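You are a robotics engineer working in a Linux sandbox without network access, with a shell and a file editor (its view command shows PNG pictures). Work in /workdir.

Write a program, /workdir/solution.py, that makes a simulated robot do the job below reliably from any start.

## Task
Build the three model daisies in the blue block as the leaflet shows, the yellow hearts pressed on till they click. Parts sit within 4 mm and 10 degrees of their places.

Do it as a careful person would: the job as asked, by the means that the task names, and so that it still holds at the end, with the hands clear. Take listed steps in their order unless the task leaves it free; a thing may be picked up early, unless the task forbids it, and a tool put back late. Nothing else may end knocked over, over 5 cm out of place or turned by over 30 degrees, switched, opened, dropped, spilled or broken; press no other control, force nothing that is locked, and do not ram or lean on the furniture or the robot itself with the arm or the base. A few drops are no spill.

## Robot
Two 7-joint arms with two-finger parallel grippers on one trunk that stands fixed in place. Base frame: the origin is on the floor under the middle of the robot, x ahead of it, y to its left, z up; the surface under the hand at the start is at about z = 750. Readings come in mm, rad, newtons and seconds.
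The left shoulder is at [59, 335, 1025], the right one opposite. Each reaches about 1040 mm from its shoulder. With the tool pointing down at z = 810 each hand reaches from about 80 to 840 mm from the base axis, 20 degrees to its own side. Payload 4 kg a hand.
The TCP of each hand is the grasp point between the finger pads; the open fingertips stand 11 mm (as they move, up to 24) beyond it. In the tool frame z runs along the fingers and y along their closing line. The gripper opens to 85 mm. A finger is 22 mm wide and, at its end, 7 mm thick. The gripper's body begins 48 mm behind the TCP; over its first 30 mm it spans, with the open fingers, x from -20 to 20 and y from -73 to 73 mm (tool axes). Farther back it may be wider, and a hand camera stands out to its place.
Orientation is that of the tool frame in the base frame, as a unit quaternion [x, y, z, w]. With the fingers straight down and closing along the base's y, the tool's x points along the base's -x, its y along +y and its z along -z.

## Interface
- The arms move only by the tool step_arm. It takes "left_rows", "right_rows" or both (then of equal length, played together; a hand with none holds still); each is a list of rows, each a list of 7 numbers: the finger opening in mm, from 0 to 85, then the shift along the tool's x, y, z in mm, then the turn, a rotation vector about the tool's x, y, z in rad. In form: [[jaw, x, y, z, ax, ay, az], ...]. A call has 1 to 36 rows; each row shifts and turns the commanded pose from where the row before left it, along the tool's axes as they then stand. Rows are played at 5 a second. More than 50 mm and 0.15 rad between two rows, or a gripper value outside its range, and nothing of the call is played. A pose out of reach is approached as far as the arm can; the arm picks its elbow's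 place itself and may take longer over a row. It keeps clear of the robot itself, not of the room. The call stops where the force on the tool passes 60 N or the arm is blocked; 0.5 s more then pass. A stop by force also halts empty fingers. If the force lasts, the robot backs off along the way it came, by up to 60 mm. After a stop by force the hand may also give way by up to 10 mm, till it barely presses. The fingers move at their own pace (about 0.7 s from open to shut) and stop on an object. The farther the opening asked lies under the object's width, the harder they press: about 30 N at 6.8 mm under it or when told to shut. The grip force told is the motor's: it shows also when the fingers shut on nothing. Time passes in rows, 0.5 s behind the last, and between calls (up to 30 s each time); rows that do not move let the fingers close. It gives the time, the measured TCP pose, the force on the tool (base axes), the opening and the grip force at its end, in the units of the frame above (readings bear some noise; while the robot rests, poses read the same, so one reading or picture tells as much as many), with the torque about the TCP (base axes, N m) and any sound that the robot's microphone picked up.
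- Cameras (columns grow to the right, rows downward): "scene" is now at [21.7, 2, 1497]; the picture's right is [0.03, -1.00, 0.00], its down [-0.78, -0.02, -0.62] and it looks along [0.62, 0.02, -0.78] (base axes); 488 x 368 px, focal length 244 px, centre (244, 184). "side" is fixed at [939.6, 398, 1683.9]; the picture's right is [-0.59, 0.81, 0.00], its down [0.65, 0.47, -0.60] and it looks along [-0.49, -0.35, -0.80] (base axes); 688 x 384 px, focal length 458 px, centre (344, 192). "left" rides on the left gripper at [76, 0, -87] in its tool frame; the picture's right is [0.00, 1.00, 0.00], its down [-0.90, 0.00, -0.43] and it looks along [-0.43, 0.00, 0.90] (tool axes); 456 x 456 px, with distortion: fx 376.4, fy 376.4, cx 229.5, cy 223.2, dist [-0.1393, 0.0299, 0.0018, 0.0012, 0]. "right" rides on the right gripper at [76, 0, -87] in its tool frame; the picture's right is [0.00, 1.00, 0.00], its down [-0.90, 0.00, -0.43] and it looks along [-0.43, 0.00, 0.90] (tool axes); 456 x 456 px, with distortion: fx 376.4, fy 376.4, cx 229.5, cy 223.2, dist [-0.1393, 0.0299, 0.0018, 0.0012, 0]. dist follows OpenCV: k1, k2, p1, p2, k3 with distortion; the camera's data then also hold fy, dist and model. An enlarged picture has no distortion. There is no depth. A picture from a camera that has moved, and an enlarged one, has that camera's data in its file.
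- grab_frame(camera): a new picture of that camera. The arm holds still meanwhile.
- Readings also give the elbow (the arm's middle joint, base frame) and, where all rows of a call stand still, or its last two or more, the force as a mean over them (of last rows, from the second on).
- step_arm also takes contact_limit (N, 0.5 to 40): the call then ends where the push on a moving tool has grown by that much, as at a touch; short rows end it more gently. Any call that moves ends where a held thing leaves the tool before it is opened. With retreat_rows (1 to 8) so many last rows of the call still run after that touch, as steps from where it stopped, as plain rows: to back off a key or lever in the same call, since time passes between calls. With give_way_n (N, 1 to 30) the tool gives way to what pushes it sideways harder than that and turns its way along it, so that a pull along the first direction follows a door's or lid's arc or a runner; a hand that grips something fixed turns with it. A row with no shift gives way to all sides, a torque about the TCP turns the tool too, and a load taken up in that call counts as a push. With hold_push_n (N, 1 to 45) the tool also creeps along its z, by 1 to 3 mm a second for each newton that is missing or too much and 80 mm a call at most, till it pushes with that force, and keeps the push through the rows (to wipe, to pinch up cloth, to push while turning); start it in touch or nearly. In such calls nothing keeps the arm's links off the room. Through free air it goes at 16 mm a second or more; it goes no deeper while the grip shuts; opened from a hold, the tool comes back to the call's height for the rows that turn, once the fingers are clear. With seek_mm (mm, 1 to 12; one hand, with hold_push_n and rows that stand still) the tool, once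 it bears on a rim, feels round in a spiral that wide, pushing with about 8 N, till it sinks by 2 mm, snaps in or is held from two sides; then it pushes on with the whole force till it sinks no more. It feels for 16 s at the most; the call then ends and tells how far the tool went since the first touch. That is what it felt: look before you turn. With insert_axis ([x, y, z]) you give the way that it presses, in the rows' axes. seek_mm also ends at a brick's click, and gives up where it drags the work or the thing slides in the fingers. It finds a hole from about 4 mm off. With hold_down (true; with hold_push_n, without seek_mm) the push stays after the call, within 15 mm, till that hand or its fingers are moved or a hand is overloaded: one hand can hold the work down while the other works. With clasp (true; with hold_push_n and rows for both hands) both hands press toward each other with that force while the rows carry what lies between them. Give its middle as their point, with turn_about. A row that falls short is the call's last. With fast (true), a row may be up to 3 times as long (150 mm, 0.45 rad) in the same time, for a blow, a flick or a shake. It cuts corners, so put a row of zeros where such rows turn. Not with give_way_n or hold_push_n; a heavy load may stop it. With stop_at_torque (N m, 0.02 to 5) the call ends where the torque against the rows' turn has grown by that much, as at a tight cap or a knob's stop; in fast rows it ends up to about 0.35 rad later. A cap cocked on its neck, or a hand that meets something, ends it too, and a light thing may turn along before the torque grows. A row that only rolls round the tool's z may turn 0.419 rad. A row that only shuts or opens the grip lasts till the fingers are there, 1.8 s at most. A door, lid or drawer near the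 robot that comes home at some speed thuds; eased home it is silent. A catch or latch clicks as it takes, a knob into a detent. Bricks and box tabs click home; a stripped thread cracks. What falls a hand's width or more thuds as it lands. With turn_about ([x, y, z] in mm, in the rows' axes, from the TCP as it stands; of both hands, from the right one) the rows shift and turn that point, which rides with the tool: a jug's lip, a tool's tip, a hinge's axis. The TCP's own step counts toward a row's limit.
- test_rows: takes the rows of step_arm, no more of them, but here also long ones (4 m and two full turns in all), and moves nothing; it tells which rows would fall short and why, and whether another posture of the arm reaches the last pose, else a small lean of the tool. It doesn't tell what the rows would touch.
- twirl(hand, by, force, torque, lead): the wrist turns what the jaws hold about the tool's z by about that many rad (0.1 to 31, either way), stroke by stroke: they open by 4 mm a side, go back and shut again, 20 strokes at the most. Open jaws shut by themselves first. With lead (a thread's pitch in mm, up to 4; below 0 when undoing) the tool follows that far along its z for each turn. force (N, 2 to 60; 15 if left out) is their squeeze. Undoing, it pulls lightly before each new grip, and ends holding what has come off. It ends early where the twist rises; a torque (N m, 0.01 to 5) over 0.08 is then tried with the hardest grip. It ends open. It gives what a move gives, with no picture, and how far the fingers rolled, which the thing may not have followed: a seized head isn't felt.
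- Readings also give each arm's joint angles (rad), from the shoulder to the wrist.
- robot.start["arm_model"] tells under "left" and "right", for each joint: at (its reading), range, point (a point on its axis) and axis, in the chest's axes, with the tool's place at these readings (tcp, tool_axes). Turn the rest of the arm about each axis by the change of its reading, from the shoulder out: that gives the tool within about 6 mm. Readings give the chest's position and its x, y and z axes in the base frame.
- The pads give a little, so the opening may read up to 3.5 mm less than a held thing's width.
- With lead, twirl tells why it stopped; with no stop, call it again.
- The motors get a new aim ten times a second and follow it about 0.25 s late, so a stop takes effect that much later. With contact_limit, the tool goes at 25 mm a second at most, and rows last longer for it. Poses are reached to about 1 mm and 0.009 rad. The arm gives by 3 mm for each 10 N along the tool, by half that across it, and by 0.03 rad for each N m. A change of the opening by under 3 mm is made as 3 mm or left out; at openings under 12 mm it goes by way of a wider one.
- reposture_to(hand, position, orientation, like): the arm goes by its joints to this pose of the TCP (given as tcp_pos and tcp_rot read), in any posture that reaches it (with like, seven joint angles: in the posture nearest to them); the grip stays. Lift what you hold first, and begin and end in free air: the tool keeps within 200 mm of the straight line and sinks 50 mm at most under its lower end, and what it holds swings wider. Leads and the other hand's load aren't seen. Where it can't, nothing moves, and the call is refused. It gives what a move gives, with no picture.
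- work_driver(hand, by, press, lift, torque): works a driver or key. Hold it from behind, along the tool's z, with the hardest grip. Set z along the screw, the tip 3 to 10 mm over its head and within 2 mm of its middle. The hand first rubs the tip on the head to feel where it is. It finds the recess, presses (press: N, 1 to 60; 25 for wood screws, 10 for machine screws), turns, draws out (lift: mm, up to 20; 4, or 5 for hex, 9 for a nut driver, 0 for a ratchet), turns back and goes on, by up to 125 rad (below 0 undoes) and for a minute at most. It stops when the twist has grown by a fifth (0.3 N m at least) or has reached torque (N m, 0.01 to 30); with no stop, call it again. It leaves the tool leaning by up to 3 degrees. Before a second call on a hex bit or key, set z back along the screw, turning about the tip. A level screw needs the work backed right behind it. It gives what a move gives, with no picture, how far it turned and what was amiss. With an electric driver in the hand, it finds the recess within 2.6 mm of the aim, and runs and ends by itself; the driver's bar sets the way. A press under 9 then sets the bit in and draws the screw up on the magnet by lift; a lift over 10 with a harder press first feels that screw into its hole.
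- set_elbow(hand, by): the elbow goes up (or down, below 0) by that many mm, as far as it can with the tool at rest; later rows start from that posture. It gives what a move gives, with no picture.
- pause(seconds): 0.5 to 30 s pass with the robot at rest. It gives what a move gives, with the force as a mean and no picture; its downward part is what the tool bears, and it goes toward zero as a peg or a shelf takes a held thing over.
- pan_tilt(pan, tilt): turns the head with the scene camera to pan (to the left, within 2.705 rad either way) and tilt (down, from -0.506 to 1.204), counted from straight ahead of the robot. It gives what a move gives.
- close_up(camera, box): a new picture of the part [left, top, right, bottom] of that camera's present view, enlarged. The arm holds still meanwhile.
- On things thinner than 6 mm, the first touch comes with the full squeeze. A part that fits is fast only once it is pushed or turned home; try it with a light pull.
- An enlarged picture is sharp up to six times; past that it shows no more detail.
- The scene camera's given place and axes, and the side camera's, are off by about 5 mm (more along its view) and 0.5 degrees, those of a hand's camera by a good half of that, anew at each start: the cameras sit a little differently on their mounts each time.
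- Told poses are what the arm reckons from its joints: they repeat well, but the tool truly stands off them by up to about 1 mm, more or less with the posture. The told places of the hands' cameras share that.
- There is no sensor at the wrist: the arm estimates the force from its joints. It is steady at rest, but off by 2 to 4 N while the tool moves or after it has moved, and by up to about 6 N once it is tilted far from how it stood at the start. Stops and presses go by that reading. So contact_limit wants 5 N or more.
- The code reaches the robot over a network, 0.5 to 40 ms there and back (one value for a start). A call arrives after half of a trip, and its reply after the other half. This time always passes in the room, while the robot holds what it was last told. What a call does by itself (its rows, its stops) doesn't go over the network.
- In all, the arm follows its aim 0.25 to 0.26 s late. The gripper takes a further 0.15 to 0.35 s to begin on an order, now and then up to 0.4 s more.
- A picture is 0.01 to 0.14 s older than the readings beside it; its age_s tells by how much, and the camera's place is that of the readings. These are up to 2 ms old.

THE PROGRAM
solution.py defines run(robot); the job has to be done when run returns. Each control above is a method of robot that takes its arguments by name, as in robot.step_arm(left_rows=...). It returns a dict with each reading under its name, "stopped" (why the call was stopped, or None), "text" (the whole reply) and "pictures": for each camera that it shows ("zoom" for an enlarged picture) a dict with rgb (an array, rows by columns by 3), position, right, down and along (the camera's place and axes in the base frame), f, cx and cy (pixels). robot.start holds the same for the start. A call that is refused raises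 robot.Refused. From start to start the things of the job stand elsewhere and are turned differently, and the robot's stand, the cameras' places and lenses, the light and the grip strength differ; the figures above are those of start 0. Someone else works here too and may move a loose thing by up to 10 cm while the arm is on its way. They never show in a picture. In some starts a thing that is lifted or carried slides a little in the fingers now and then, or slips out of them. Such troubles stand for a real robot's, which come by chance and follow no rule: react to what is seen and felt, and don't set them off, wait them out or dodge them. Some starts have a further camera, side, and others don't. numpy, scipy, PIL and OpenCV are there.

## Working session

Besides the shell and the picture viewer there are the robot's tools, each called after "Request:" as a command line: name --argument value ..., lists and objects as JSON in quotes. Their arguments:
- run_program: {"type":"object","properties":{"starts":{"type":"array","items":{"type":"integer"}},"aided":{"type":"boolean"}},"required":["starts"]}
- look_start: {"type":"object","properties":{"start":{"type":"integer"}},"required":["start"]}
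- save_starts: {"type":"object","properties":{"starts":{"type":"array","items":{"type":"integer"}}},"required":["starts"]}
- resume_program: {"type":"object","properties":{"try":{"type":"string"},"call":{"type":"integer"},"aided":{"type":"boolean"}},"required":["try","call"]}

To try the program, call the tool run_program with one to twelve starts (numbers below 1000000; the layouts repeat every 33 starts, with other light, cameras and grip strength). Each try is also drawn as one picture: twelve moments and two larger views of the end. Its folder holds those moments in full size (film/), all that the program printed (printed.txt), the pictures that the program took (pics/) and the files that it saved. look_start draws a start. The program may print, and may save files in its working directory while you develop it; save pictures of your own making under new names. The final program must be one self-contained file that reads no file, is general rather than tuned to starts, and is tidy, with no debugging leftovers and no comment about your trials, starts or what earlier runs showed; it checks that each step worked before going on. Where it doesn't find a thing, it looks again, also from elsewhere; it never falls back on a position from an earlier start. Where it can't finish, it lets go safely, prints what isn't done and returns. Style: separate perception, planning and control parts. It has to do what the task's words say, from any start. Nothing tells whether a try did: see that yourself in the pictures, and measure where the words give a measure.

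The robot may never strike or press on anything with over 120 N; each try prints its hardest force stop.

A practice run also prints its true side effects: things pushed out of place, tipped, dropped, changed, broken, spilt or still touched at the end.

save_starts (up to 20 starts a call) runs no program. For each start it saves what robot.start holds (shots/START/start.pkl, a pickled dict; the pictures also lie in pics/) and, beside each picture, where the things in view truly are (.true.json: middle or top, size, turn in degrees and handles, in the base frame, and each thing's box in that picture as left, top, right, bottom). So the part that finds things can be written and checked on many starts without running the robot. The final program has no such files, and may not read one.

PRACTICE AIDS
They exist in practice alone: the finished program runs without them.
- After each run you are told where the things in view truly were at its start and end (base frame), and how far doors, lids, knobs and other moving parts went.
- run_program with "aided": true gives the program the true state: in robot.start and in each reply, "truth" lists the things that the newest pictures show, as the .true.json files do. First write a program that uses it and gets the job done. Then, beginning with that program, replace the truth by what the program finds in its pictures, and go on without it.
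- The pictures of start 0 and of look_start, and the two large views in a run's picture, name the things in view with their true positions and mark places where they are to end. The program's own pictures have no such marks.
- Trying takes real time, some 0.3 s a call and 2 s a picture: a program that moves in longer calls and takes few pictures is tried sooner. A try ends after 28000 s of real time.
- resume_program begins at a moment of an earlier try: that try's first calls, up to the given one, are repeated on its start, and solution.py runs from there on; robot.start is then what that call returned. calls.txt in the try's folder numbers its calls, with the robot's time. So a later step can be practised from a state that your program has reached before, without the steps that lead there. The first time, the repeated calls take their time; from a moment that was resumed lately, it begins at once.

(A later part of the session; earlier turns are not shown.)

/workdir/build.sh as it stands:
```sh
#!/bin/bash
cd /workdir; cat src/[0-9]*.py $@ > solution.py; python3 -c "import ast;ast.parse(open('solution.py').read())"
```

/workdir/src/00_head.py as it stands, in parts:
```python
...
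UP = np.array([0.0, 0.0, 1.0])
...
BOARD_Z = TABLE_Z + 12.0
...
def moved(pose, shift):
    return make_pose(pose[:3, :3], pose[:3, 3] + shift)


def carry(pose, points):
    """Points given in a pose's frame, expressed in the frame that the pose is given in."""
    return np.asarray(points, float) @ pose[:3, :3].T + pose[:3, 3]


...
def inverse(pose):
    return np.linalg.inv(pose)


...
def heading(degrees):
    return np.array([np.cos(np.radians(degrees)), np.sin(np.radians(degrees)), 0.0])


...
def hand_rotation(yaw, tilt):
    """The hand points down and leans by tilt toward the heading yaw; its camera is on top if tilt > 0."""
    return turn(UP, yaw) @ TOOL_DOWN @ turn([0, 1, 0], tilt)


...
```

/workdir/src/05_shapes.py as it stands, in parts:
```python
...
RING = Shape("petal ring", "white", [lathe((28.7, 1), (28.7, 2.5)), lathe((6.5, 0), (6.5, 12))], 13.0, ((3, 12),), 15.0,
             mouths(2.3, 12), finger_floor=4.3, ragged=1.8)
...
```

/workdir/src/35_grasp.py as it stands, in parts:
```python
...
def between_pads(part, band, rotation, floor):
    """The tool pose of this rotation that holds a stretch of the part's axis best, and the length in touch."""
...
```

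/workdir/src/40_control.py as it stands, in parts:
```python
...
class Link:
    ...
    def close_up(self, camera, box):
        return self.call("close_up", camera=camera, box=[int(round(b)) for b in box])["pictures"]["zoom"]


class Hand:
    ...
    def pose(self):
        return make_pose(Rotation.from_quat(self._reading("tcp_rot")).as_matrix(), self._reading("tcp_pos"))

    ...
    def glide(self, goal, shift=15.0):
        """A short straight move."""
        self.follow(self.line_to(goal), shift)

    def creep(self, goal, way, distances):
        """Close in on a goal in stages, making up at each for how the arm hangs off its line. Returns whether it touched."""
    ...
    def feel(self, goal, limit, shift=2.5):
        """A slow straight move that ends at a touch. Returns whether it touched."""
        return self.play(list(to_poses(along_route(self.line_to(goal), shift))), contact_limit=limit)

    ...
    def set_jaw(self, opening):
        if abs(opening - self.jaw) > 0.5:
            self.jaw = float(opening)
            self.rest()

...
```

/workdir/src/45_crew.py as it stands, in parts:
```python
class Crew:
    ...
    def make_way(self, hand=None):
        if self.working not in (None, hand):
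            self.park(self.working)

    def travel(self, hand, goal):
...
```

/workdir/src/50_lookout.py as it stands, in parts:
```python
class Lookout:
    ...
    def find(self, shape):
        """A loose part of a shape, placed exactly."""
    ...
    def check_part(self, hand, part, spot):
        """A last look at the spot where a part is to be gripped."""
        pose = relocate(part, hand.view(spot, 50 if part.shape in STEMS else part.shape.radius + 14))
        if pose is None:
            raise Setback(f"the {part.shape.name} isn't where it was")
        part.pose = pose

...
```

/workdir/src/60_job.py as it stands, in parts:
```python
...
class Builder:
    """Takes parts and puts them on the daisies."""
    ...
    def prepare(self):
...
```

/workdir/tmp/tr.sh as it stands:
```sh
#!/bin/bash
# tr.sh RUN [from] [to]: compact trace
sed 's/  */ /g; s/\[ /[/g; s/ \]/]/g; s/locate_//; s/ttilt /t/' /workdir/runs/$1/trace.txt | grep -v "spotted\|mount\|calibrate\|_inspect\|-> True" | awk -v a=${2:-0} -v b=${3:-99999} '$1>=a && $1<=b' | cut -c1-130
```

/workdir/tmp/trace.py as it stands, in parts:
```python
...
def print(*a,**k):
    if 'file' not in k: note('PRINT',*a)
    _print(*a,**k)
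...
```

```bash
cd /workdir; tmp/tr.sh 014_start6 | sed -n '/add medium leaf/,/add tall leaf/p' | head -50;  tmp/tr.sh 014_start9 | sed -n '/add tall calyx/,/add short petal/p' | head -60
```

```text
 310.2 add medium leaf pair #171
 319.8 part s 0.97 0.97 d [5.2 -2.5 0.] turn 0.8 tilt 0.0 | err [-0.9 0.7 0.] t0 [31]
 319.8 pick leaf pair@[282.1 277.7 769.] left cost 2.2 tilt 33 
 325.7 relocate s 1.08 d [0.6 -0.7 0.] turn 0.1 tilt 0.0 | err [-0.3 -0.1 0.] t0 [32]
 332.1 width 14.0
 333.9 load s 0.79 d [-0.1 -0. 0.1] turn 0.6 tilt 0.7 | err [-0.7 -0.4 -0.5] t0 [33]
 333.9 set_down left 
 343.5 load s 0.81 d [0. -0. 0.1] turn 0.3 tilt 0.6 | err [-0. -0.2 0.2] t0 [34]
 354.7 part s 0.89 0.87 d [-0. 0.3 -0.] turn 0.3 tilt 0.0 | err [-0. 1.3 0.] t0 [35]
 354.7 pick leaf pair@[365. 180.3 769.] left cost 1.9 tilt 33 
 359.8 relocate s 1.09 d [-0. -0.9 0.] turn 0.1 tilt 0.0 | err [-0. 0.4 0.] t0 [36]
 366.2 width 14.0
 368.0 load s 0.80 d [-0. 0.4 0.1] turn 0.5 tilt 0.8 | err [0.1 -0.1 -0.7] t0 [37]
 368.0 set_down left 
 369.5 load s 0.82 d [0. 0. 0.1] turn 0.3 tilt 0.5 | err [-0.4 0.4 0.2] t0 [38]
 381.0 part s 0.92 0.91 d [0.2 0.6 -0.] turn 0.3 tilt 0.0 | err [0.2 0.6 0.] t0 [39]
 381.0 pick leaf pair@[365.2 180.6 769.] left cost 1.9 tilt 33 
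 386.4 relocate s 1.09 d [-0.2 -1. 0.] turn 0.1 tilt 0.0 | err [0. -0.4 0.] t0 [40]
 392.0 width 14.0
 393.7 load s 0.80 d [-0. 0.3 0.1] turn 0.5 tilt 0.8 | err [0.1 0.1 -0.7] t0 [41]
 393.7 set_down left 
 395.2 load s 0.81 d [0. 0. 0.1] turn 0.3 tilt 0.4 | err [-0.6 0.5 0.1] t1 [42]
 407.0 part s 0.89 0.87 d [0.1 0.5 -0.] turn 0.3 tilt 0.0 | err [0.1 0.5 0.] t0 [43]
 407.0 pick leaf pair@[365.1 180.5 769.] left cost 1.9 tilt 33 
 412.5 relocate s 1.09 d [-0.3 -0.5 0.] turn 0.0 tilt 0.0 | err [-0.1 0. 0.] t0 [44]
 418.3 width 14.0
 420.1 load s 0.78 d [0. 0. 0.1] turn 0.5 tilt 0.9 | err [0.2 -0. -0.9] t0 [45]
 420.1 set_down left 
 421.6 load s 0.80 d [-0. 0.1 0.1] turn 0.3 tilt 0.7 | err [0.4 0.1 -0.2] t0 [46]
 432.8 part s 0.82 0.77 d [0.4 0.4 -0.] turn 0.3 tilt 0.0 | err [0.4 1.4 0.] t0 [47]
 432.8 pick leaf pair@[365.4 180.4 769.] left cost 1.9 tilt 33 
 438.2 relocate s 1.08 d [-0.3 -0.9 0.] turn 0.1 tilt 0.0 | err [0.1 0.5 0.] t0 [48]
 443.9 width 14.0
 445.6 load s 0.82 d [-0. -0.5 0.2] turn 0.6 tilt 0.8 | err [-0.1 0.5 -0.3] t0 [49]
 445.6 set_down left 
 447.1 load s 0.83 d [-0. 0. 0.1] turn 0.2 tilt 0.5 | err [0.4 0.5 0.1] t0 [50]
 458.6 part s 0.86 0.83 d [0.2 0.2 -0.] turn 0.2 tilt 0.0 | err [0.2 1.2 0.] t0 [51]
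 458.6 pick leaf pair@[365.2 180.2 769.] left cost 1.9 tilt 33 
 464.1 relocate s 1.09 d [-0. -0.9 0.] turn 0.1 tilt 0.0 | err [0.2 0.3 0.] t0 [52]
 469.9 width 14.0
 471.6 load s 0.77 d [-0. 0.2 0.1] turn 0.5 tilt 1.0 | err [0.5 -0.4 -0.5] t0 [53]
 471.6 set_down left 
 473.1 load s 0.78 d [-0. 0. 0.1] turn 0.3 tilt 0.7 | err [-0.2 0. -0.6] t0 [54]
 484.6 part s 0.85 0.82 d [0.3 0.1 -0.] turn 0.5 tilt 0.0 | err [0.3 1.2 0.] t0 [55]
 484.6 pick leaf pair@[365.3 180.2 769.] left cost 1.9 tilt 33 
 490.1 relocate s 1.10 d [0.1 -1. 0.] turn 0.0 tilt 0.0 | err [0.5 0.2 0.] t0 [56]
 495.7 width 14.0
 497.5 load s 0.81 d [-0. 0.3 0.1] turn 0.7 tilt 0.7 | err [0.2 0.8 -0.7] t0 [57]
 497.5 set_down left 
 499.0 load s 0.82 d [0. 0.1 0.1] turn 0.2 tilt 0.8 | err [-0.2 0.2 -0.6] t0 [58]
 543.3 add tall calyx #268
 555.0 part s 0.42 0.95 d [1.1 0.7 -8.6] turn 167.3 tilt 90.0 | err [1.7 1.4 0.9] t90 [48]
 555.0 pick calyx@[239.7 52.4 758.9] right cost 15.2 tilt 110 
 565.8 relocate s 0.91 d [-1.4 -1.3 0.] turn 0.0 tilt 90.0 | err [0.3 0.1 0.9] t90 [49]
 571.9 width 16.3
 573.6 load s 1.05 d [-0.5 0.2 -0.1] turn 0.1 tilt 90.2 | err [0.3 0.1 1.] t90 [50]
 573.6 set_down right 
 580.4 load s 0.92 d [-0.1 0.1 0.] turn 0.1 tilt 89.9 | err [0.4 0. 1.] t90 [51]
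 601.9 part s 1.00 1.01 d [-0.2 -0.2 -0.] turn 0.1 tilt 90.0 | err [0.7 -0.2 -0.1] t90 [52]
 601.9 pick calyx@[394.7 -0.2 770.9] right cost 14.0 tilt 110 
 616.0 relocate s 0.79 d [-0.1 -0.1 0.] turn 0.0 tilt 90.0 | err [0.6 -0.2 -0.1] t90 [53]
 621.6 width 16.3
 623.3 load s 0.82 d [-0.5 0.3 0.2] turn 0.1 tilt 90.0 | err [0.4 -0.1 0.] t90 [54]
 623.3 set_down right 
 624.8 load s 0.80 d [0.1 -0. -0.] turn 0.1 tilt 90.0 | err [0.7 0.4 0.5] t90 [55]
 638.5 part s 0.97 0.98 d [-0.6 -0.4 -0.] turn 0.1 tilt 90.0 | err [0.5 -0.4 -0.1] t90 [56]
 638.5 pick calyx@[394.5 -0.4 770.9] right cost 14.0 tilt 110 
 645.5 relocate s 0.80 d [-0.4 0.6 0.] turn 0.0 tilt 90.0 | err [0.1 0.2 -0.1] t90 [57]
 651.1 width 16.3
 652.8 load s 1.02 d [-0.1 0. 0.] turn 0.1 tilt 90.0 | err [0.3 -0.4 0.1] t90 [58]
 652.8 set_down right 
 654.3 load s 0.89 d [0.1 -0. -0.] turn 0.0 tilt 90.0 | err [0.5 0. 0.6] t90 [59]
 667.8 part s 1.01 1.01 d [0.5 -0.4 -0.] turn 0.1 tilt 90.0 | err [0.6 -0.4 -0.1] t90 [60]
 667.8 pick calyx@[395.6 -0.4 770.9] right cost 14.0 tilt 110 
 674.6 relocate s 0.80 d [-0.2 0.6 0.] turn 0.0 tilt 90.0 | err [0.4 0.2 -0.1] t90 [61]
 680.3 width 16.7
 682.0 load s 0.82 d [-0.2 0.1 0.1] turn 0.1 tilt 89.7 | err [-0.1 -0.1 0.7] t90 [62]
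 682.0 set_down right 
 683.4 load s 0.74 d [0. -0. 0.] turn 0.1 tilt 89.8 | err [0.3 -0.4 1.1] t90 [63]
 697.1 part s 0.94 0.94 d [0. -0.4 -0.] turn 0.4 tilt 90.0 | err [1. -0.4 -0.1] t90 [64]
 697.1 pick calyx@[395. -0.4 770.9] right cost 14.0 tilt 110 
 703.8 relocate s 0.80 d [-0.5 0.6 0.] turn 0.0 tilt 90.0 | err [0.6 0.2 -0.1] t90 [65]
 709.8 width 16.3
 711.5 load s 1.04 d [0. 0. 0.] turn 0.1 tilt 89.9 | err [0.7 -0.4 -0.5] t90 [66]
 711.5 set_down right 
 713.0 load s 0.99 d [-0.1 0.1 0.] turn 0.1 tilt 89.9 | err [0.4 0.5 -0.3] t90 [67]
 733.0 part s 1.00 1.01 d [0.9 -0.1 -0.] turn 0.1 tilt 90.0 | err [0.8 -0.1 -0.1] t90 [68]
 733.0 pick calyx@[395.8 -0.1 770.9] right cost 14.0 tilt 110 
 745.8 relocate s 0.79 d [-0.3 0.3 0.] turn 0.0 tilt 90.0 | err [0.5 0.3 -0.1] t90 [69]
 751.8 width 16.3
 753.5 load s 0.83 d [-0.3 0.1 0.1] turn 0.1 tilt 89.9 | err [0.7 -0.2 -0.1] t90 [70]
 753.5 set_down right 
 754.9 load s 0.75 d [0. 0.1 0.] turn 0.1 tilt 89.8 | err [0.6 0.2 -0.2] t90 [71]
 777.4 part s 1.01 1.01 d [-0.4 0.4 -0.] turn 0.6 tilt 90.0 | err [0.7 0.5 -0.1] t90 [72]
 777.4 pick calyx@[394.7 0.5 770.9] right cost 14.0 tilt 110 
 790.5 relocate s 0.79 d [0.1 0.2 0.] turn 0.0 tilt 90.0 | err [0.8 0.7 -0.1] t90 [73]
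 795.9 width 16.3
 797.6 load s 1.00 d [0.4 -0.2 -0.1] turn 0.2 tilt 90.3 | err [0.7 -0.3 1.2] t90 [74]
 797.6 set_down right 
 799.1 load s 0.93 d [-0. 0.1 0.] turn 0.1 tilt 90.1 | err [0.2 0.1 0.2] t90 [75]
 823.5 part s 0.98 0.98 d [0.2 -1.3 -0.] turn 0.1 tilt 90.0 | err [0.2 -0.2 -0.1] t90 [76]
 823.5 pick calyx@[395.2 -1.2 770.9] right cost 14.0 tilt 110 
 836.6 relocate s 0.80 d [-0.1 0.4 0.] turn 0.0 tilt 90.0 | err [0. 0.2 -0.1] t90 [77]
 842.2 width 16.3
 843.9 load s 0.91 d [-0.1 0.1 0.1] turn 0.2 tilt 90.0 | err [-0.2 0.2 -0.2] t90 [78]
 843.9 set_down right 
 845.4 load s 0.92 d [-0.1 0. 0.] turn 0.1 tilt 90.1 | err [0. -0.1 -0.4] t90 [79]
 865.0 part s 0.84 1.01 d [0.2 -0.8 -0.] turn 0.6 tilt 90.0 | err [0.1 0.2 -0.1] t90 [80]
 865.0 pick calyx@[395.1 -0.8 770.9] right cost 14.0 tilt 110 
 878.3 relocate s 0.80 d [0.1 0.3 0.] turn 0.0 tilt 90.0 | err [0.2 0.5 -0.1] t90 [81]
```

```bash
cd /workdir; grep -n "74[2-9]\.[0-9]" runs/014_start16/calls.txt | cut -c1-170 | head -12; ls runs/014_start16 | head -20; cat tmp/truth.py
```

```text
414:414 742.1 s step_arm
415:415 742.1 s close_up
416:416 742.4 s close_up
417:417 744.5 s step_arm
418:418 745.1 s step_arm
419:419 745.9 s step_arm
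420:420 746.6 s step_arm
421:421 749.3 s step_arm
calls.txt
film
film.png
fits.pkl
log.pkl
pics
printed.txt
rec.pkl
solution.py
trace.txt
# dev helpers: truth -> poses
def truth_part(t):
    name=t['name']
    shape=BLOCK if 'block' in name else next((s for s in STEMS if s.name.split()[0] in name and 'stem' in name),None) or next((s for s in FITTINGS if s.name in name),None)
    if shape is None: return None
    R=turn(UP,t['yaw'])
    if shape is BLOCK and R[1,0]<0: R=turn(UP,t['yaw']+180)
    if shape in STEMS and t['tilt']>45: R=turn(UP,t['yaw']-90)@turn([0,1,0],90)
    elif shape not in STEMS and t['tilt']>45: R=R@turn([0,1,0],t['tilt'])
    p=Part(shape,make_pose(R,np.array(t['centre'])-R@(UP*shape.height/2))); p.truth=t
    return p
def leaflet_balls(foot,yaw):
    P=make_pose(turn(UP,yaw),foot)
    g=grid(span(0,280,18),span(-205,205,18))
    return balls(carry(P,np.c_[g[:,0]*0.454+4,g[:,1],g[:,0]*0.891]),14)
def truth_scene(things):
    sc=Scene()
    for t in things:
        p=truth_part(t)
        if p is None: continue
        if p.shape is BLOCK: sc.block=p
        else: sc.loose.append(p)
    stems=[p for p in sc.loose if p.shape in STEMS]
    yaw=np.mean([azimuth(p.pose[:3,2])+90 for p in stems])
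    mid=next(p for p in stems if 'medium' in p.shape.name).middle
    rests=[]
    for p in stems:
        for d in (36,114):
            c=carry(p.pose,(p.shape.height-d)*UP); F=make_pose(turn(UP,yaw),[c[0],c[1],762])
            rests.append(balls(carry(F,grid((-10,-5,5,10),(-2,2),(8,15))),3))
    sc.fixtures['rests']=np.vstack(rests)
    b=sc.block.pose[:3,3]
    sc.fixtures['leaflet']=leaflet_balls(b+heading(yaw)*75,yaw)
    F=make_pose(turn(UP,yaw),[mid[0],mid[1],762])
    sc.board=carry(F,[(-110,-300,0),(-110,300,0),(250,300,0),(250,-300,0)])
    return sc
```

```bash
cd /workdir; cat > tmp/dev3.py <<'E'

np.set_printoptions(precision=1,suppress=True,linewidth=200)
def run(robot):
    from scipy.spatial.transform import Rotation
    R=Rotation.from_quat(robot.start['left_tcp_rot']).as_matrix()
    def tell(r):
        T=r['truth']; T=T['things'] if isinstance(T,dict) else T
        print(r['left_tcp_pos'],r['left_force'],r['left_width'],[(t['name'].split()[-1],t['centre'],t['tilt']) for t in T if abs(t['centre'][1])<30 and t['centre'][2]>800 or 'calyx' in t['name'] and t['centre'][2]<800])
    ims=[]
    for i in range(9):
        r=robot.close_up(camera='left',box=[130,60,330,260]); tell(r); ims.append(np.asarray(r['pictures']['zoom']['rgb']))
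        r=robot.step_arm(left_rows=[[6.0,*(R.T@[0,0,-2.0]).tolist(),0,0,0]],contact_limit=8)
        print(r['stopped'],[l for l in r['text'].split('\n') if 'heard' in l])
    cv2.imwrite('m.png',np.vstack([np.hstack(ims[k:k+3]) for k in (0,3,6)])[::2,::2,::-1])
E
./build.sh tmp/dev3.py
```

```text
(no output)
```

Request:
resume_program --try "014_start16" --call 420 --aided true

```text
start 16: the program crashed; ended at 747 s after 1 calls; force stops 0; side effects: dz calyx0 on the floor; dz petals1 is still touched; picture: runs/015_start16/film.png
truly, at the start (base frame, mm): stoneware flower block middle [545.0, -80.0, 779.0], turned -90.0 degrees; short daisy stem middle [354.0, -113.0, 778.0], turned 0.0 degrees; daisy leaf pair middle [314.0, 233.0, 769.0], turned 50.0 degrees; daisy calyx middle [448.0, 265.0, 768.0], turned 164.0 degrees; daisy petal ring middle [362.0, -291.0, 768.0], turned -113.0 degrees; tall daisy stem middle [444.0, -78.0, 778.0], turned 0.0 degrees; daisy leaf pair middle [316.0, 41.0, 769.0], turned -59.0 degrees; daisy calyx middle [360.0, 307.0, 755.0], turned 132.0 degrees; daisy petal ring middle [460.0, -265.0, 768.0], turned -90.0 degrees; medium daisy stem middle [399.0, -96.0, 778.0], turned 0.0 degrees; daisy leaf pair middle [571.0, 258.0, 769.0], turned 152.0 degrees; daisy calyx middle [514.0, 154.0, 768.0], turned -177.0 degrees; daisy petal ring middle [595.0, -381.0, 768.0], turned 34.0 degrees; daisy heart middle [384.0, -403.0, 770.0], turned -54.0 degrees; daisy heart middle [355.0, -215.0, 770.0], turned 116.0 degrees; daisy heart middle [498.0, -364.0, 770.0], turned 149.0 degrees
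truly, at the end (base frame, mm): stoneware flower block middle [545.0, -80.0, 779.0], turned -90.0 degrees; short daisy stem middle [545.0, 0.0, 839.0], turned -60.0 degrees; daisy leaf pair middle [545.0, -79.0, 905.0], turned 90.0 degrees; daisy calyx middle [-667.0, 525.0, 8.0], turned -69.0 degrees; daisy petal ring middle [362.0, -291.0, 768.0], turned -113.0 degrees; tall daisy stem middle [545.0, -80.0, 874.0], turned 15.0 degrees; daisy leaf pair middle [545.0, 0.0, 835.0], turned 90.0 degrees; daisy calyx middle [550.0, -159.0, 924.0], turned 23.0 degrees; daisy petal ring middle [546.0, 0.0, 919.0], turned 87.0 degrees; medium daisy stem middle [548.0, -159.0, 857.0], turned 15.0 degrees; daisy leaf pair middle [548.0, -159.0, 870.0], turned -90.0 degrees; daisy calyx middle [545.0, 0.0, 889.0], turned -88.0 degrees; daisy petal ring middle [595.0, -381.0, 768.0], turned 34.0 degrees; daisy heart middle [384.0, -403.0, 770.0], turned -54.0 degrees; daisy heart middle [355.0, -215.0, 770.0], turned 116.0 degrees; daisy heart middle [498.0, -364.0, 770.0], turned 149.0 degrees
Traceback (most recent call last):
  File "solution.py", line 2017, in run
    r=robot.close_up(camera='left',box=[130,60,330,260]); tell(r); ims.append(np.asarray(r['pictures']['zoom']['rgb']))
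                                                          ~~~~^^^
  File "solution.py", line 2014, in tell
    print(r['left_tcp_pos'],r['left_force'],r['left_width'],[(t['name'].split()[-1],t['centre'],t['tilt']) for t in T if abs(t['centre'][1])<30 and t['centre'][2]>800 or 'calyx' in t['name'] and t['centre'][2]<800])
          ~^^^^^^^^^^^^^^^^
KeyError: 'left_tcp_pos'
```

```bash
cd /workdir; sed -i "s/print(r\['left_tcp_pos'\],r\['left_force'\],r\['left_width'\],/print(/; s/print(r\['stopped'\],/print(r['left_tcp_pos'],r['left_force'],r['left_width'],r['stopped'],/" tmp/dev3.py; ./build.sh tmp/dev3.py; tail -12 solution.py | cut -c1-150
```

```text
def run(robot):
    from scipy.spatial.transform import Rotation
    R=Rotation.from_quat(robot.start['left_tcp_rot']).as_matrix()
    def tell(r):
        T=r['truth']; T=T['things'] if isinstance(T,dict) else T
        print([(t['name'].split()[-1],t['centre'],t['tilt']) for t in T if abs(t['centre'][1])<30 and t['centre'][2]>800 or 'calyx' in t['name'] and t
    ims=[]
    for i in range(9):
        r=robot.close_up(camera='left',box=[130,60,330,260]); tell(r); ims.append(np.asarray(r['pictures']['zoom']['rgb']))
        r=robot.step_arm(left_rows=[[6.0,*(R.T@[0,0,-2.0]).tolist(),0,0,0]],contact_limit=8)
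        print(r['left_tcp_pos'],r['left_force'],r['left_width'],r['stopped'],[l for l in r['text'].split('\n') if 'heard' in l])
    cv2.imwrite('m.png',np.vstack([np.hstack(ims[k:k+3]) for k in (0,3,6)])[::2,::2,::-1])
```

Request:
resume_program --try "014_start16" --call 420 --aided true

```text
start 16: the program ran to its end; ended at 753 s after 18 calls; force stops 0; side effects: dz calyx0 on the floor; picture: runs/016_start16/film.png
truly, at the start (base frame, mm): stoneware flower block middle [545.0, -80.0, 779.0], turned -90.0 degrees; short daisy stem middle [354.0, -113.0, 778.0], turned 0.0 degrees; daisy leaf pair middle [314.0, 233.0, 769.0], turned 50.0 degrees; daisy calyx middle [448.0, 265.0, 768.0], turned 164.0 degrees; daisy petal ring middle [362.0, -291.0, 768.0], turned -113.0 degrees; tall daisy stem middle [444.0, -78.0, 778.0], turned 0.0 degrees; daisy leaf pair middle [316.0, 41.0, 769.0], turned -59.0 degrees; daisy calyx middle [360.0, 307.0, 755.0], turned 132.0 degrees; daisy petal ring middle [460.0, -265.0, 768.0], turned -90.0 degrees; medium daisy stem middle [399.0, -96.0, 778.0], turned 0.0 degrees; daisy leaf pair middle [571.0, 258.0, 769.0], turned 152.0 degrees; daisy calyx middle [514.0, 154.0, 768.0], turned -177.0 degrees; daisy petal ring middle [595.0, -381.0, 768.0], turned 34.0 degrees; daisy heart middle [384.0, -403.0, 770.0], turned -54.0 degrees; daisy heart middle [355.0, -215.0, 770.0], turned 116.0 degrees; daisy heart middle [498.0, -364.0, 770.0], turned 149.0 degrees
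truly, at the end (base frame, mm): stoneware flower block middle [545.0, -80.0, 779.0], turned -90.0 degrees; short daisy stem middle [561.0, 7.0, 839.0], turned -40.0 degrees; daisy leaf pair middle [545.0, -79.0, 905.0], turned 90.0 degrees; daisy petal ring middle [362.0, -291.0, 768.0], turned -113.0 degrees; tall daisy stem middle [545.0, -80.0, 874.0], turned 15.0 degrees; daisy leaf pair middle [561.0, 7.0, 836.0], turned -63.0 degrees; daisy calyx middle [545.0, -160.0, 924.0], turned 23.0 degrees; daisy petal ring middle [412.0, -540.0, 756.0], turned -9.0 degrees; medium daisy stem middle [544.0, -160.0, 856.0], turned 15.0 degrees; daisy leaf pair middle [545.0, -160.0, 870.0], turned -90.0 degrees; daisy calyx middle [566.0, 7.0, 889.0], turned -69.0 degrees; daisy petal ring middle [595.0, -381.0, 768.0], turned 34.0 degrees; daisy heart middle [384.0, -403.0, 770.0], turned -54.0 degrees; daisy heart middle [355.0, -215.0, 770.0], turned 116.0 degrees; daisy heart middle [498.0, -364.0, 770.0], turned 149.0 degrees; daisy drawing board middle [565.0, -80.0, 765.0], turned -90.0 degrees
[('stem', [545.0, 0.0, 839.0], 0), ('pair', [545.0, 0.0, 835.0], 0), ('ring', [546.0, 0.0, 919.0], 1), ('calyx', [545.0, 0.0, 889.0], 0)]
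[542.1, -1.0, 941.5] [-1.8, -0.1, -0.9] 10.5 None []
[('stem', [545.0, 0.0, 839.0], 0), ('pair', [545.0, 0.0, 835.0], 0), ('ring', [546.0, 0.0, 917.0], 1), ('calyx', [545.0, 0.0, 889.0], 0)]
[542.6, -1.1, 939.4] [-1.2, 0.3, -1.1] 10.5 None []
[('stem', [545.0, 0.0, 839.0], 0), ('pair', [545.0, 0.0, 835.0], 0), ('ring', [546.0, 0.0, 915.0], 1), ('calyx', [545.0, 0.0, 889.0], 0)]
[542.4, -1.1, 937.3] [-1.4, -0.4, -2.2] 10.5 None []
[('stem', [545.0, 0.0, 839.0], 0), ('pair', [545.0, 0.0, 835.0], 0), ('ring', [546.0, 0.0, 913.0], 1), ('calyx', [545.0, 0.0, 889.0], 0)]
[542.0, -1.2, 935.8] [-0.8, -1.0, -1.8] 4.3 stopped in row 1 (left hand): the held thing left the tool; the commanded pose is now the measured one []
[('stem', [563.0, 7.0, 840.0], 6), ('pair', [563.0, 7.0, 836.0], 6), ('calyx', [568.0, 7.0, 889.0], 5)]
[542.1, -0.8, 933.4] [-1.1, -1.3, -1.8] 6.2 None ['heard: thud']
[('stem', [562.0, 7.0, 840.0], 5), ('pair', [561.0, 7.0, 836.0], 5), ('calyx', [567.0, 7.0, 889.0], 6)]
[542.0, -0.7, 931.1] [-0.8, -1.0, -1.0] 6.2 None []
[('stem', [562.0, 7.0, 839.0], 5), ('pair', [562.0, 7.0, 836.0], 5), ('calyx', [566.0, 7.0, 889.0], 5)]
[542.3, -1.0, 929.7] [-1.0, -1.0, -1.5] 6.2 None []
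[('stem', [562.0, 7.0, 839.0], 5), ('pair', [562.0, 7.0, 836.0], 5), ('calyx', [566.0, 7.0, 889.0], 5)]
[542.3, -0.8, 927.9] [-0.7, -2.1, -1.2] 6.2 None []
[('stem', [562.0, 7.0, 839.0], 5), ('pair', [561.0, 7.0, 836.0], 7), ('calyx', [566.0, 7.0, 889.0], 4)]
[542.0, -0.8, 925.7] [-1.0, -1.6, -0.7] 6.2 None []
```

View /workdir/runs/016_start16/m.png

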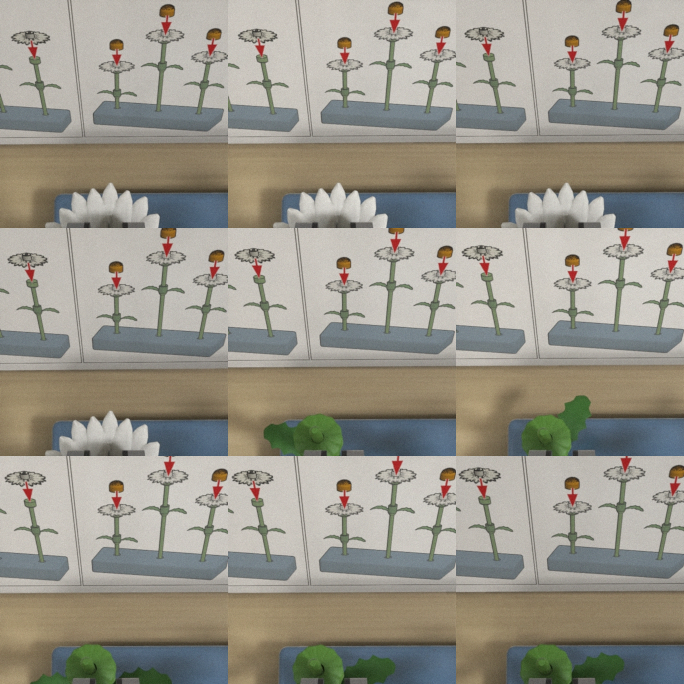

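```bash
cd /workdir; for s in 0 4 6 9 14 16; do echo start $s; tmp/tr.sh 014_start$s | awk '/add /{p=($0~/petal/)} p&&/width|feel|TEXT|load/' | sed 's/.*width/w/; s/.*feel TOUCH off/T/; s/ F .*//; s/.*load s \([0-9. ]*\) d .*err/L \1/; s/ \[[0-9]*\]$//' | head -14 | tr '\n' ';'; echo; done
```

```text
start 0
w 9.3;L 0.40 0.44 [0.1 0.2 -0.7] t0;L 0.45 0.47 [-0.3 -0. -0.6] t2;T [-0.3 0.9 9.8];w 9.9;L 0.44 0.48 [0.4 0.4 -0.2] t0;L 0.41 0.50 [0.3 0.3 -0.4] t0;T [0.3 -0.1 9.1];w 9.9;L 0.44 0.45 [-0.7 0.7 -0.6] t14;L 0.57 0.59 [-0.5 0.3 0.1] t2;T [2.3 1.4 9.1];
start 4
w 9.1;L 0.37 0.42 [-0.1 2.2 0.7] t0;L 0.36 0.48 [-0.7 0.9 0.] t2;T [0.8 -0.2 9.9];w 9.1;L 0.46 0.50 [0.5 -0.2 -0.7] t0;L 0.45 0.51 [0.2 -0.6 -0.9] t1;T [0.9 -1.2 20.3];L 0.87 [0.4 -0.3 -0.9] t1;T [1.5 -0.7 9.5];
start 6
w 9.2;L 0.35 0.42 [-0.1 -0.6 -0.7] t0;L 0.49 0.49 [1.4 -0.7 0.2] t0;T [1.1 0.9 10.3];w 10.1;L 0.44 0.47 [-0.3 -0.5 -1.] t0;L 0.52 0.59 [0.1 -0.4 -0.] t2;T [-0.2 -0.4 9.6];
start 9
w 9.9;L 0.36 0.44 [0.6 -0. -0.7] t0;L 0.46 0.49 [-0.2 0.2 0.] t0;T [0.1 0.9 9.5];w 9.5;L 0.54 0.55 [0.6 0.5 -0.3] t0;L 0.45 0.51 [0.9 0.9 1.3] t1;T [1.6 -0.4 10.9];
start 14
w 10.0;L 0.53 0.55 [0.2 -1. -0.3] t0;L 0.40 0.49 [-0.3 -1.2 0.4] t1;T [-0.5 0.5 9.9];w 10.4;L 0.45 0.50 [-0.1 0. 0.1] t0;L 0.29 0.46 [2.5 2.1 -6.6] t0;T [0.7 -0.8 18.2];T [0.9 -1.3 18.];T [0.8 -1.2 18.];T [0.5 -1.6 17.2];T [1.3 -0.8 17.2];T [0.3 -1.4 17.2];T [0.8 -1. 17.3];
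start 16
w 10.5;L 0.51 0.52 [-0.1 -0.4 -0.3] t0;L 0.35 0.47 [0.5 -0.6 -0.4] t1;L 0.44 0.51 [-0.2 -0.9 -0.7] t0;w 10.5;L 0.47 0.49 [-0.1 -0.2 -0.5] t0;L 0.38 0.46 [0.2 -0.7 -0.8] t1; 749.3 TEXT ['heard: thud'];T [1.6 -1.1 16.8];T [1.5 -1.2 16.8];T [1.6 -1.3 16.7];T [1.4 -1.7 16.6];T [0.6 -0.8 16.6];T [1.3 -0.6 16.6];
```

```bash
cd /workdir
cat > tmp/dev3.py <<'E'

np.set_printoptions(precision=1,suppress=True,linewidth=200)
def run(robot):
    R=Rotation.from_quat(robot.start['left_tcp_rot']).as_matrix()
    def tell():
        T=robot.close_up(camera='left',box=[130,160,330,360])['truth']; T=T['things'] if isinstance(T,dict) else T
        return ' '.join(f"{t['name'].split()[-1]}{np.int32(t['centre'])}t{t['tilt']}" for t in T if abs(t['centre'][1])<30 and t['centre'][2]>800 and ('ring' in t['name'] or 'stem' in t['name']))
    def go(jaw,d,n=1,**o):
        r=robot.step_arm(left_rows=[[jaw,*(R.T@d/n).tolist(),0,0,0]]*n,**o)
        print(jaw,d,r['left_tcp_pos'],r['left_width'],r['left_gripper_force'],(r['stopped'] or '')[-40:],tell()); return r
    J=11.0
    go(J,np.zeros(3),3)
    for off in ((0,0),(-1,0),(1.5,0),(0,1.2)):
        o=np.r_[off,0.]
        go(J,o); r=go(J,np.array([0,0,-14.]),7,contact_limit=8)
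        if r['left_width']<9 or r['stopped']: break
        go(J,np.array([0,0,14.])-o,4)
E
./build.sh tmp/dev3.py
```

```text
(no output)
```

Request:
resume_program --try "014_start16" --call 420 --aided true

```text
start 16: the program ran to its end; ended at 764 s after 26 calls; force stops 0; side effects: dz calyx0 on the floor; picture: runs/017_start16/film.png
truly, at the start (base frame, mm): stoneware flower block middle [545.0, -80.0, 779.0], turned -90.0 degrees; short daisy stem middle [354.0, -113.0, 778.0], turned 0.0 degrees; daisy leaf pair middle [314.0, 233.0, 769.0], turned 50.0 degrees; daisy calyx middle [448.0, 265.0, 768.0], turned 164.0 degrees; daisy petal ring middle [362.0, -291.0, 768.0], turned -113.0 degrees; tall daisy stem middle [444.0, -78.0, 778.0], turned 0.0 degrees; daisy leaf pair middle [316.0, 41.0, 769.0], turned -59.0 degrees; daisy calyx middle [360.0, 307.0, 755.0], turned 132.0 degrees; daisy petal ring middle [460.0, -265.0, 768.0], turned -90.0 degrees; medium daisy stem middle [399.0, -96.0, 778.0], turned 0.0 degrees; daisy leaf pair middle [571.0, 258.0, 769.0], turned 152.0 degrees; daisy calyx middle [514.0, 154.0, 768.0], turned -177.0 degrees; daisy petal ring middle [595.0, -381.0, 768.0], turned 34.0 degrees; daisy heart middle [384.0, -403.0, 770.0], turned -54.0 degrees; daisy heart middle [355.0, -215.0, 770.0], turned 116.0 degrees; daisy heart middle [498.0, -364.0, 770.0], turned 149.0 degrees
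truly, at the end (base frame, mm): stoneware flower block middle [545.0, -80.0, 779.0], turned -90.0 degrees; short daisy stem middle [545.0, 0.0, 839.0], turned -61.0 degrees; daisy leaf pair middle [545.0, -79.0, 905.0], turned 90.0 degrees; daisy petal ring middle [362.0, -291.0, 768.0], turned -113.0 degrees; tall daisy stem middle [545.0, -80.0, 874.0], turned 15.0 degrees; daisy leaf pair middle [545.0, 1.0, 835.0], turned 90.0 degrees; daisy calyx middle [550.0, -159.0, 924.0], turned 23.0 degrees; daisy petal ring middle [545.0, 1.0, 900.0], turned 85.0 degrees; medium daisy stem middle [548.0, -159.0, 857.0], turned 15.0 degrees; daisy leaf pair middle [548.0, -159.0, 870.0], turned -90.0 degrees; daisy calyx middle [545.0, 1.0, 889.0], turned -88.0 degrees; daisy petal ring middle [595.0, -381.0, 768.0], turned 34.0 degrees; daisy heart middle [384.0, -403.0, 770.0], turned -54.0 degrees; daisy heart middle [355.0, -215.0, 770.0], turned 116.0 degrees; daisy heart middle [498.0, -364.0, 770.0], turned 149.0 degrees; daisy drawing board middle [565.0, -80.0, 765.0], turned -90.0 degrees
11.0 [0. 0. 0.] [542.2, -0.9, 943.8] 10.9 0.1  stem[545   0 839]t0 ring[545   0 900]t0
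11.0 [0. 0. 0.] [542.2, -0.9, 943.8] 10.9 0.1  stem[545   0 839]t0 ring[545   0 900]t0
11.0 [  0.   0. -14.] [542.8, -1.4, 932.0] 10.9 0.6  stem[546   0 839]t0 ring[546   0 900]t1
11.0 [ 0.  0. 14.] [542.3, -0.8, 943.3] 10.9 0.1  stem[545   0 839]t0 ring[545   0 900]t0
11.0 [-1.  0.  0.] [541.3, -0.9, 943.7] 10.9 0.1  stem[545   0 839]t0 ring[545   0 900]t0
11.0 [  0.   0. -14.] [542.5, -1.4, 931.6] 10.9 0.1  stem[546   0 839]t1 ring[546  -1 900]t2
11.0 [ 1.  0. 14.] [542.5, -0.1, 943.4] 10.9 0.1  stem[545   0 839]t0 ring[545   0 900]t0
11.0 [1.5 0.  0. ] [543.9, -0.5, 943.2] 10.9 0.1  stem[545   0 839]t0 ring[545   0 900]t0
11.0 [  0.   0. -14.] [544.5, -0.6, 932.2] 10.9 0.1  stem[545   0 839]t0 ring[546  -1 900]t1
11.0 [-1.5  0.  14. ] [543.0, 0.1, 942.7] 10.9 0.1  stem[545   0 839]t0 ring[545   0 900]t0
11.0 [0.  1.2 0. ] [542.9, 1.1, 942.6] 10.9 0.1  stem[545   0 839]t0 ring[545   0 900]t0
11.0 [  0.   0. -14.] [543.0, 0.2, 931.4] 10.9 0.5  stem[545   0 839]t0 ring[545  -1 900]t2
11.0 [ 0.  -1.2 14. ] [542.7, 0.4, 942.6] 10.9 0.0  stem[545   0 839]t0 ring[545   1 900]t0
```

```bash
cd /workdir; cat > tmp/dev3.py <<'E'

np.set_printoptions(precision=1,suppress=True,linewidth=200)
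def run(robot):
    b=Builder(robot); b.prepare(); part=b.lookout.find(RING); hand=b.crew.hands[1]
    for tilt,floor,dx,yaw in ((33,4.3,0,20),(33,4.3,0,35),(33,4.3,3,20),(33,4.3,-3,20),(33,3.0,0,20),(20,4.3,0,20),(8,4.3,0,20),(0,4.3,0,20),(0,4.3,0,35)):
        RING.finger_floor=floor
        grip,contact=between_pads(part,RING.bands[0],hand_rotation(yaw,tilt),BOARD_Z)
        grip=moved(grip,dx*heading(yaw)); lp=inverse(grip)@part.pose
        b.crew.make_way(hand); hand.set_jaw(28); b.crew.travel(hand,moved(grip,38*UP)); b.lookout.check_part(hand,part,part.middle)
        grip=part.pose@inverse(lp); t=hand.creep(grip,UP,(24,14)) or hand.feel(grip,8,3.0)
        out=[]
        for jaw in (12.5,12,11,9,6):
            hand.set_jaw(jaw); out.append(f"{jaw}:{hand.width}/{b.link.readings['right_gripper_force']:.0f}"); hand.set_jaw(19)
        print(tilt,floor,dx,yaw,'hub top in tool',carry(lp,12*UP),t,(hand.pose-grip)[:3,3],*out)
        hand.glide(moved(grip,38*UP))
E
./build.sh tmp/dev3.py
```

```text
(no output)
```

Request:
run_program --starts '[0]' --aided true

```text
start 0: the program crashed; ended at 100 s after 60 calls; force stops 0; side effects: dz petals1 is still touched; picture: runs/018_start0/film.png
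truly, at the start (base frame, mm): stoneware flower block middle [595.0, 20.0, 779.0], turned -90.0 degrees; short daisy stem middle [404.0, -13.0, 778.0], turned 0.0 degrees; daisy leaf pair middle [357.0, 306.0, 769.0], turned 123.0 degrees; daisy calyx middle [580.0, 167.0, 768.0], turned 132.0 degrees; daisy petal ring middle [394.0, -139.0, 768.0], turned 37.0 degrees; tall daisy stem middle [494.0, 22.0, 778.0], turned 0.0 degrees; daisy leaf pair middle [579.0, 361.0, 769.0], turned 94.0 degrees; daisy calyx middle [433.0, 204.0, 768.0], turned -144.0 degrees; daisy petal ring middle [517.0, -178.0, 768.0], turned -140.0 degrees; medium daisy stem middle [449.0, 4.0, 778.0], turned 0.0 degrees; daisy leaf pair middle [450.0, 389.0, 762.0], turned -33.0 degrees; daisy calyx middle [386.0, 216.0, 768.0], turned 109.0 degrees; daisy petal ring middle [695.0, -351.0, 763.0], turned 79.0 degrees; daisy heart middle [391.0, -222.0, 770.0], turned 10.0 degrees; daisy heart middle [415.0, -310.0, 770.0], turned -95.0 degrees; daisy heart middle [526.0, -301.0, 770.0], turned -57.0 degrees
truly, at the end (base frame, mm): stoneware flower block middle [595.0, 20.0, 779.0], turned -90.0 degrees; short daisy stem middle [404.0, -13.0, 778.0], turned 0.0 degrees; daisy leaf pair middle [357.0, 306.0, 769.0], turned 123.0 degrees; daisy calyx middle [580.0, 167.0, 768.0], turned 132.0 degrees; daisy petal ring middle [394.0, -139.0, 768.0], turned 37.0 degrees; tall daisy stem middle [494.0, 22.0, 778.0], turned 0.0 degrees; daisy leaf pair middle [579.0, 361.0, 769.0], turned 94.0 degrees; daisy calyx middle [433.0, 204.0, 768.0], turned -144.0 degrees; daisy petal ring middle [517.0, -177.0, 768.0], turned -138.0 degrees; medium daisy stem middle [449.0, 4.0, 778.0], turned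 0.0 degrees; daisy leaf pair middle [450.0, 389.0, 762.0], turned -32.0 degrees; daisy calyx middle [386.0, 216.0, 768.0], turned 109.0 degrees; daisy petal ring middle [695.0, -351.0, 763.0], turned 79.0 degrees; daisy heart middle [391.0, -222.0, 770.0], turned 10.0 degrees; daisy heart middle [415.0, -310.0, 770.0], turned -95.0 degrees; daisy heart middle [526.0, -301.0, 770.0], turned -57.0 degrees
33 4.3 0 20 hub top in tool [-6.5  0.  18.5] False [ 0.3 -0.   0.5] 12.5:12.8/0 12:11.9/0 11:11.6/2 9:10.4/4 6:9.3/14
Traceback (most recent call last):
  File "solution.py", line 2019, in run
    hand.set_jaw(jaw); out.append(f"{jaw}:{hand.width}/{b.link.readings['right_gripper_force']:.0f}"); hand.set_jaw(19)
    ~~~~~~~~~~~~^^^^^
  File "solution.py", line 1442, in set_jaw
    self.rest()
    ~~~~~~~~~^^
  File "solution.py", line 1432, in rest
    self.play([self.aim] * 3)
    ~~~~~~~~~^^^^^^^^^^^^^^^^
  File "solution.py", line 1381, in play
    raise Setback(f"the {self.side} hand {stopped}")
<run_path>.Setback: the right hand stopped in row 3 (right hand): the held thing left the tool; the commanded pose is now the measured one
```

```bash
cd /workdir; python3 - <<'E'
s=open('tmp/dev3.py').read()
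s=s.replace("(12.5,12,11,9,6)","(10,8,6,3)").replace("            hand.set_jaw(jaw); out","            with contextlib.suppress(Setback): hand.set_jaw(jaw)\n            out")
open('tmp/dev3.py','w').write(s)
E
./build.sh tmp/dev3.py
```

```text
(no output)
```

Request:
run_program --starts '[0]' --aided true

```text
start 0: the program ran to its end; ended at 257 s after 167 calls; force stops 0; side effects: none; picture: runs/019_start0/film.png
truly, at the start (base frame, mm): stoneware flower block middle [595.0, 20.0, 779.0], turned -90.0 degrees; short daisy stem middle [404.0, -13.0, 778.0], turned 0.0 degrees; daisy leaf pair middle [357.0, 306.0, 769.0], turned 123.0 degrees; daisy calyx middle [580.0, 167.0, 768.0], turned 132.0 degrees; daisy petal ring middle [394.0, -139.0, 768.0], turned 37.0 degrees; tall daisy stem middle [494.0, 22.0, 778.0], turned 0.0 degrees; daisy leaf pair middle [579.0, 361.0, 769.0], turned 94.0 degrees; daisy calyx middle [433.0, 204.0, 768.0], turned -144.0 degrees; daisy petal ring middle [517.0, -178.0, 768.0], turned -140.0 degrees; medium daisy stem middle [449.0, 4.0, 778.0], turned 0.0 degrees; daisy leaf pair middle [450.0, 389.0, 762.0], turned -33.0 degrees; daisy calyx middle [386.0, 216.0, 768.0], turned 109.0 degrees; daisy petal ring middle [695.0, -351.0, 763.0], turned 79.0 degrees; daisy heart middle [391.0, -222.0, 770.0], turned 10.0 degrees; daisy heart middle [415.0, -310.0, 770.0], turned -95.0 degrees; daisy heart middle [526.0, -301.0, 770.0], turned -57.0 degrees
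truly, at the end (base frame, mm): stoneware flower block middle [595.0, 20.0, 779.0], turned -90.0 degrees; short daisy stem middle [404.0, -13.0, 778.0], turned 0.0 degrees; daisy leaf pair middle [357.0, 306.0, 769.0], turned 123.0 degrees; daisy calyx middle [580.0, 167.0, 768.0], turned 132.0 degrees; daisy petal ring middle [394.0, -139.0, 768.0], turned 37.0 degrees; tall daisy stem middle [494.0, 22.0, 778.0], turned 0.0 degrees; daisy leaf pair middle [579.0, 361.0, 769.0], turned 94.0 degrees; daisy calyx middle [433.0, 204.0, 768.0], turned -144.0 degrees; daisy petal ring middle [516.0, -176.0, 768.0], turned -138.0 degrees; medium daisy stem middle [449.0, 4.0, 778.0], turned 0.0 degrees; daisy leaf pair middle [450.0, 389.0, 762.0], turned -32.0 degrees; daisy calyx middle [386.0, 216.0, 768.0], turned 109.0 degrees; daisy petal ring middle [695.0, -351.0, 763.0], turned 79.0 degrees; daisy heart middle [391.0, -222.0, 770.0], turned 10.0 degrees; daisy heart middle [415.0, -310.0, 770.0], turned -95.0 degrees; daisy heart middle [526.0, -301.0, 770.0], turned -57.0 degrees
33 4.3 0 20 hub top in tool [-6.5 -0.  18.5] False [0.8 0.1 0.5] 10:11.3/3 8:9.9/10 6:9.3/15 3:8.7/24
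33 4.3 0 35 hub top in tool [-6.5  0.  18.5] False [ 0.3  0.  -0.2] 10:9.6/29 8:10.4/9 6:9.9/15 3:9.6/26
33 4.3 3 20 hub top in tool [-4.   0.  20.1] False [0.2 0.4 0.3] 10:10.7/4 8:9.6/9 6:9.3/15 3:8.7/25
33 4.3 -3 20 hub top in tool [-9.1  0.  16.8] False [0.1 0.1 0.2] 10:9.9/8 8:9.6/9 6:9.3/14 3:8.7/24
33 3.0 0 20 hub top in tool [-5.5  0.  17.7] False [0.1 0.7 0.8] 10:9.9/7 8:9.9/9 6:9.3/14 3:8.7/24
20 4.3 0 20 hub top in tool [-6.5  0.  18. ] False [-0.1  0.2  0.9] 10:9.9/7 8:9.9/9 6:9.3/15 3:8.7/24
8 4.3 0 20 hub top in tool [-7.4 -0.  17. ] False [-0.5 -0.4  0.8] 10:10.7/29 8:9.9/8 6:9.3/14 3:8.7/25
0 4.3 0 20 hub top in tool [ 0.  0. 17.] False [-0.   0.3  0.2] 10:9.9/8 8:9.9/8 6:9.3/16 3:8.7/24
0 4.3 0 35 hub top in tool [ 0.  0. 17.] False [0.  0.1 0.3] 10:11.3/5 8:10.4/9 6:9.9/15 3:9.6/25
```

```bash
cd /workdir; cat > tmp/dev3.py <<'E'

np.set_printoptions(precision=1,suppress=True,linewidth=200)
def run(robot):
    R=Rotation.from_quat(robot.start['left_tcp_rot']).as_matrix()
    def tell():
        T=robot.close_up(camera='left',box=[130,160,330,360])['truth']; T=T['things'] if isinstance(T,dict) else T
        return ' '.join(f"{t['name'].split()[-1]}{np.int32(t['centre'])}t{t['tilt']}" for t in T if abs(t['centre'][1])<30 and t['centre'][2]>800 and ('ring' in t['name'] or 'stem' in t['name']))
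    def go(jaw,d,n=1,show=True,**o):
        r=robot.step_arm(left_rows=[[jaw,*(R.T@d/n).tolist(),0,0,0]]*n,**o)
        if show: print(r['clock'],d,r['left_tcp_pos'],r['left_width'],r['left_gripper_force'],(r['stopped'] or '')[-60:-35],tell())
        return r
    J=6.0
    go(J,np.array([0,0,30.]),8,False); go(J,np.array([0,0,-30.]),15)
    for off in ((-1.5,0),(-0.7,0),(0,0),(0.8,0),(-1,1.2),(-1,-1.2),(-2.3,0)):
        o=np.r_[off,0.]
        go(J,o,1,False); print(off,end=' '); r=go(J,np.array([0,0,-14.]),7,contact_limit=8)
        if r['left_width']<9 or r['stopped']: break
        go(J,np.array([0,0,14.]),4,False); go(J,-o,1,False)
E
./build.sh tmp/dev3.py
```

```text
(no output)
```

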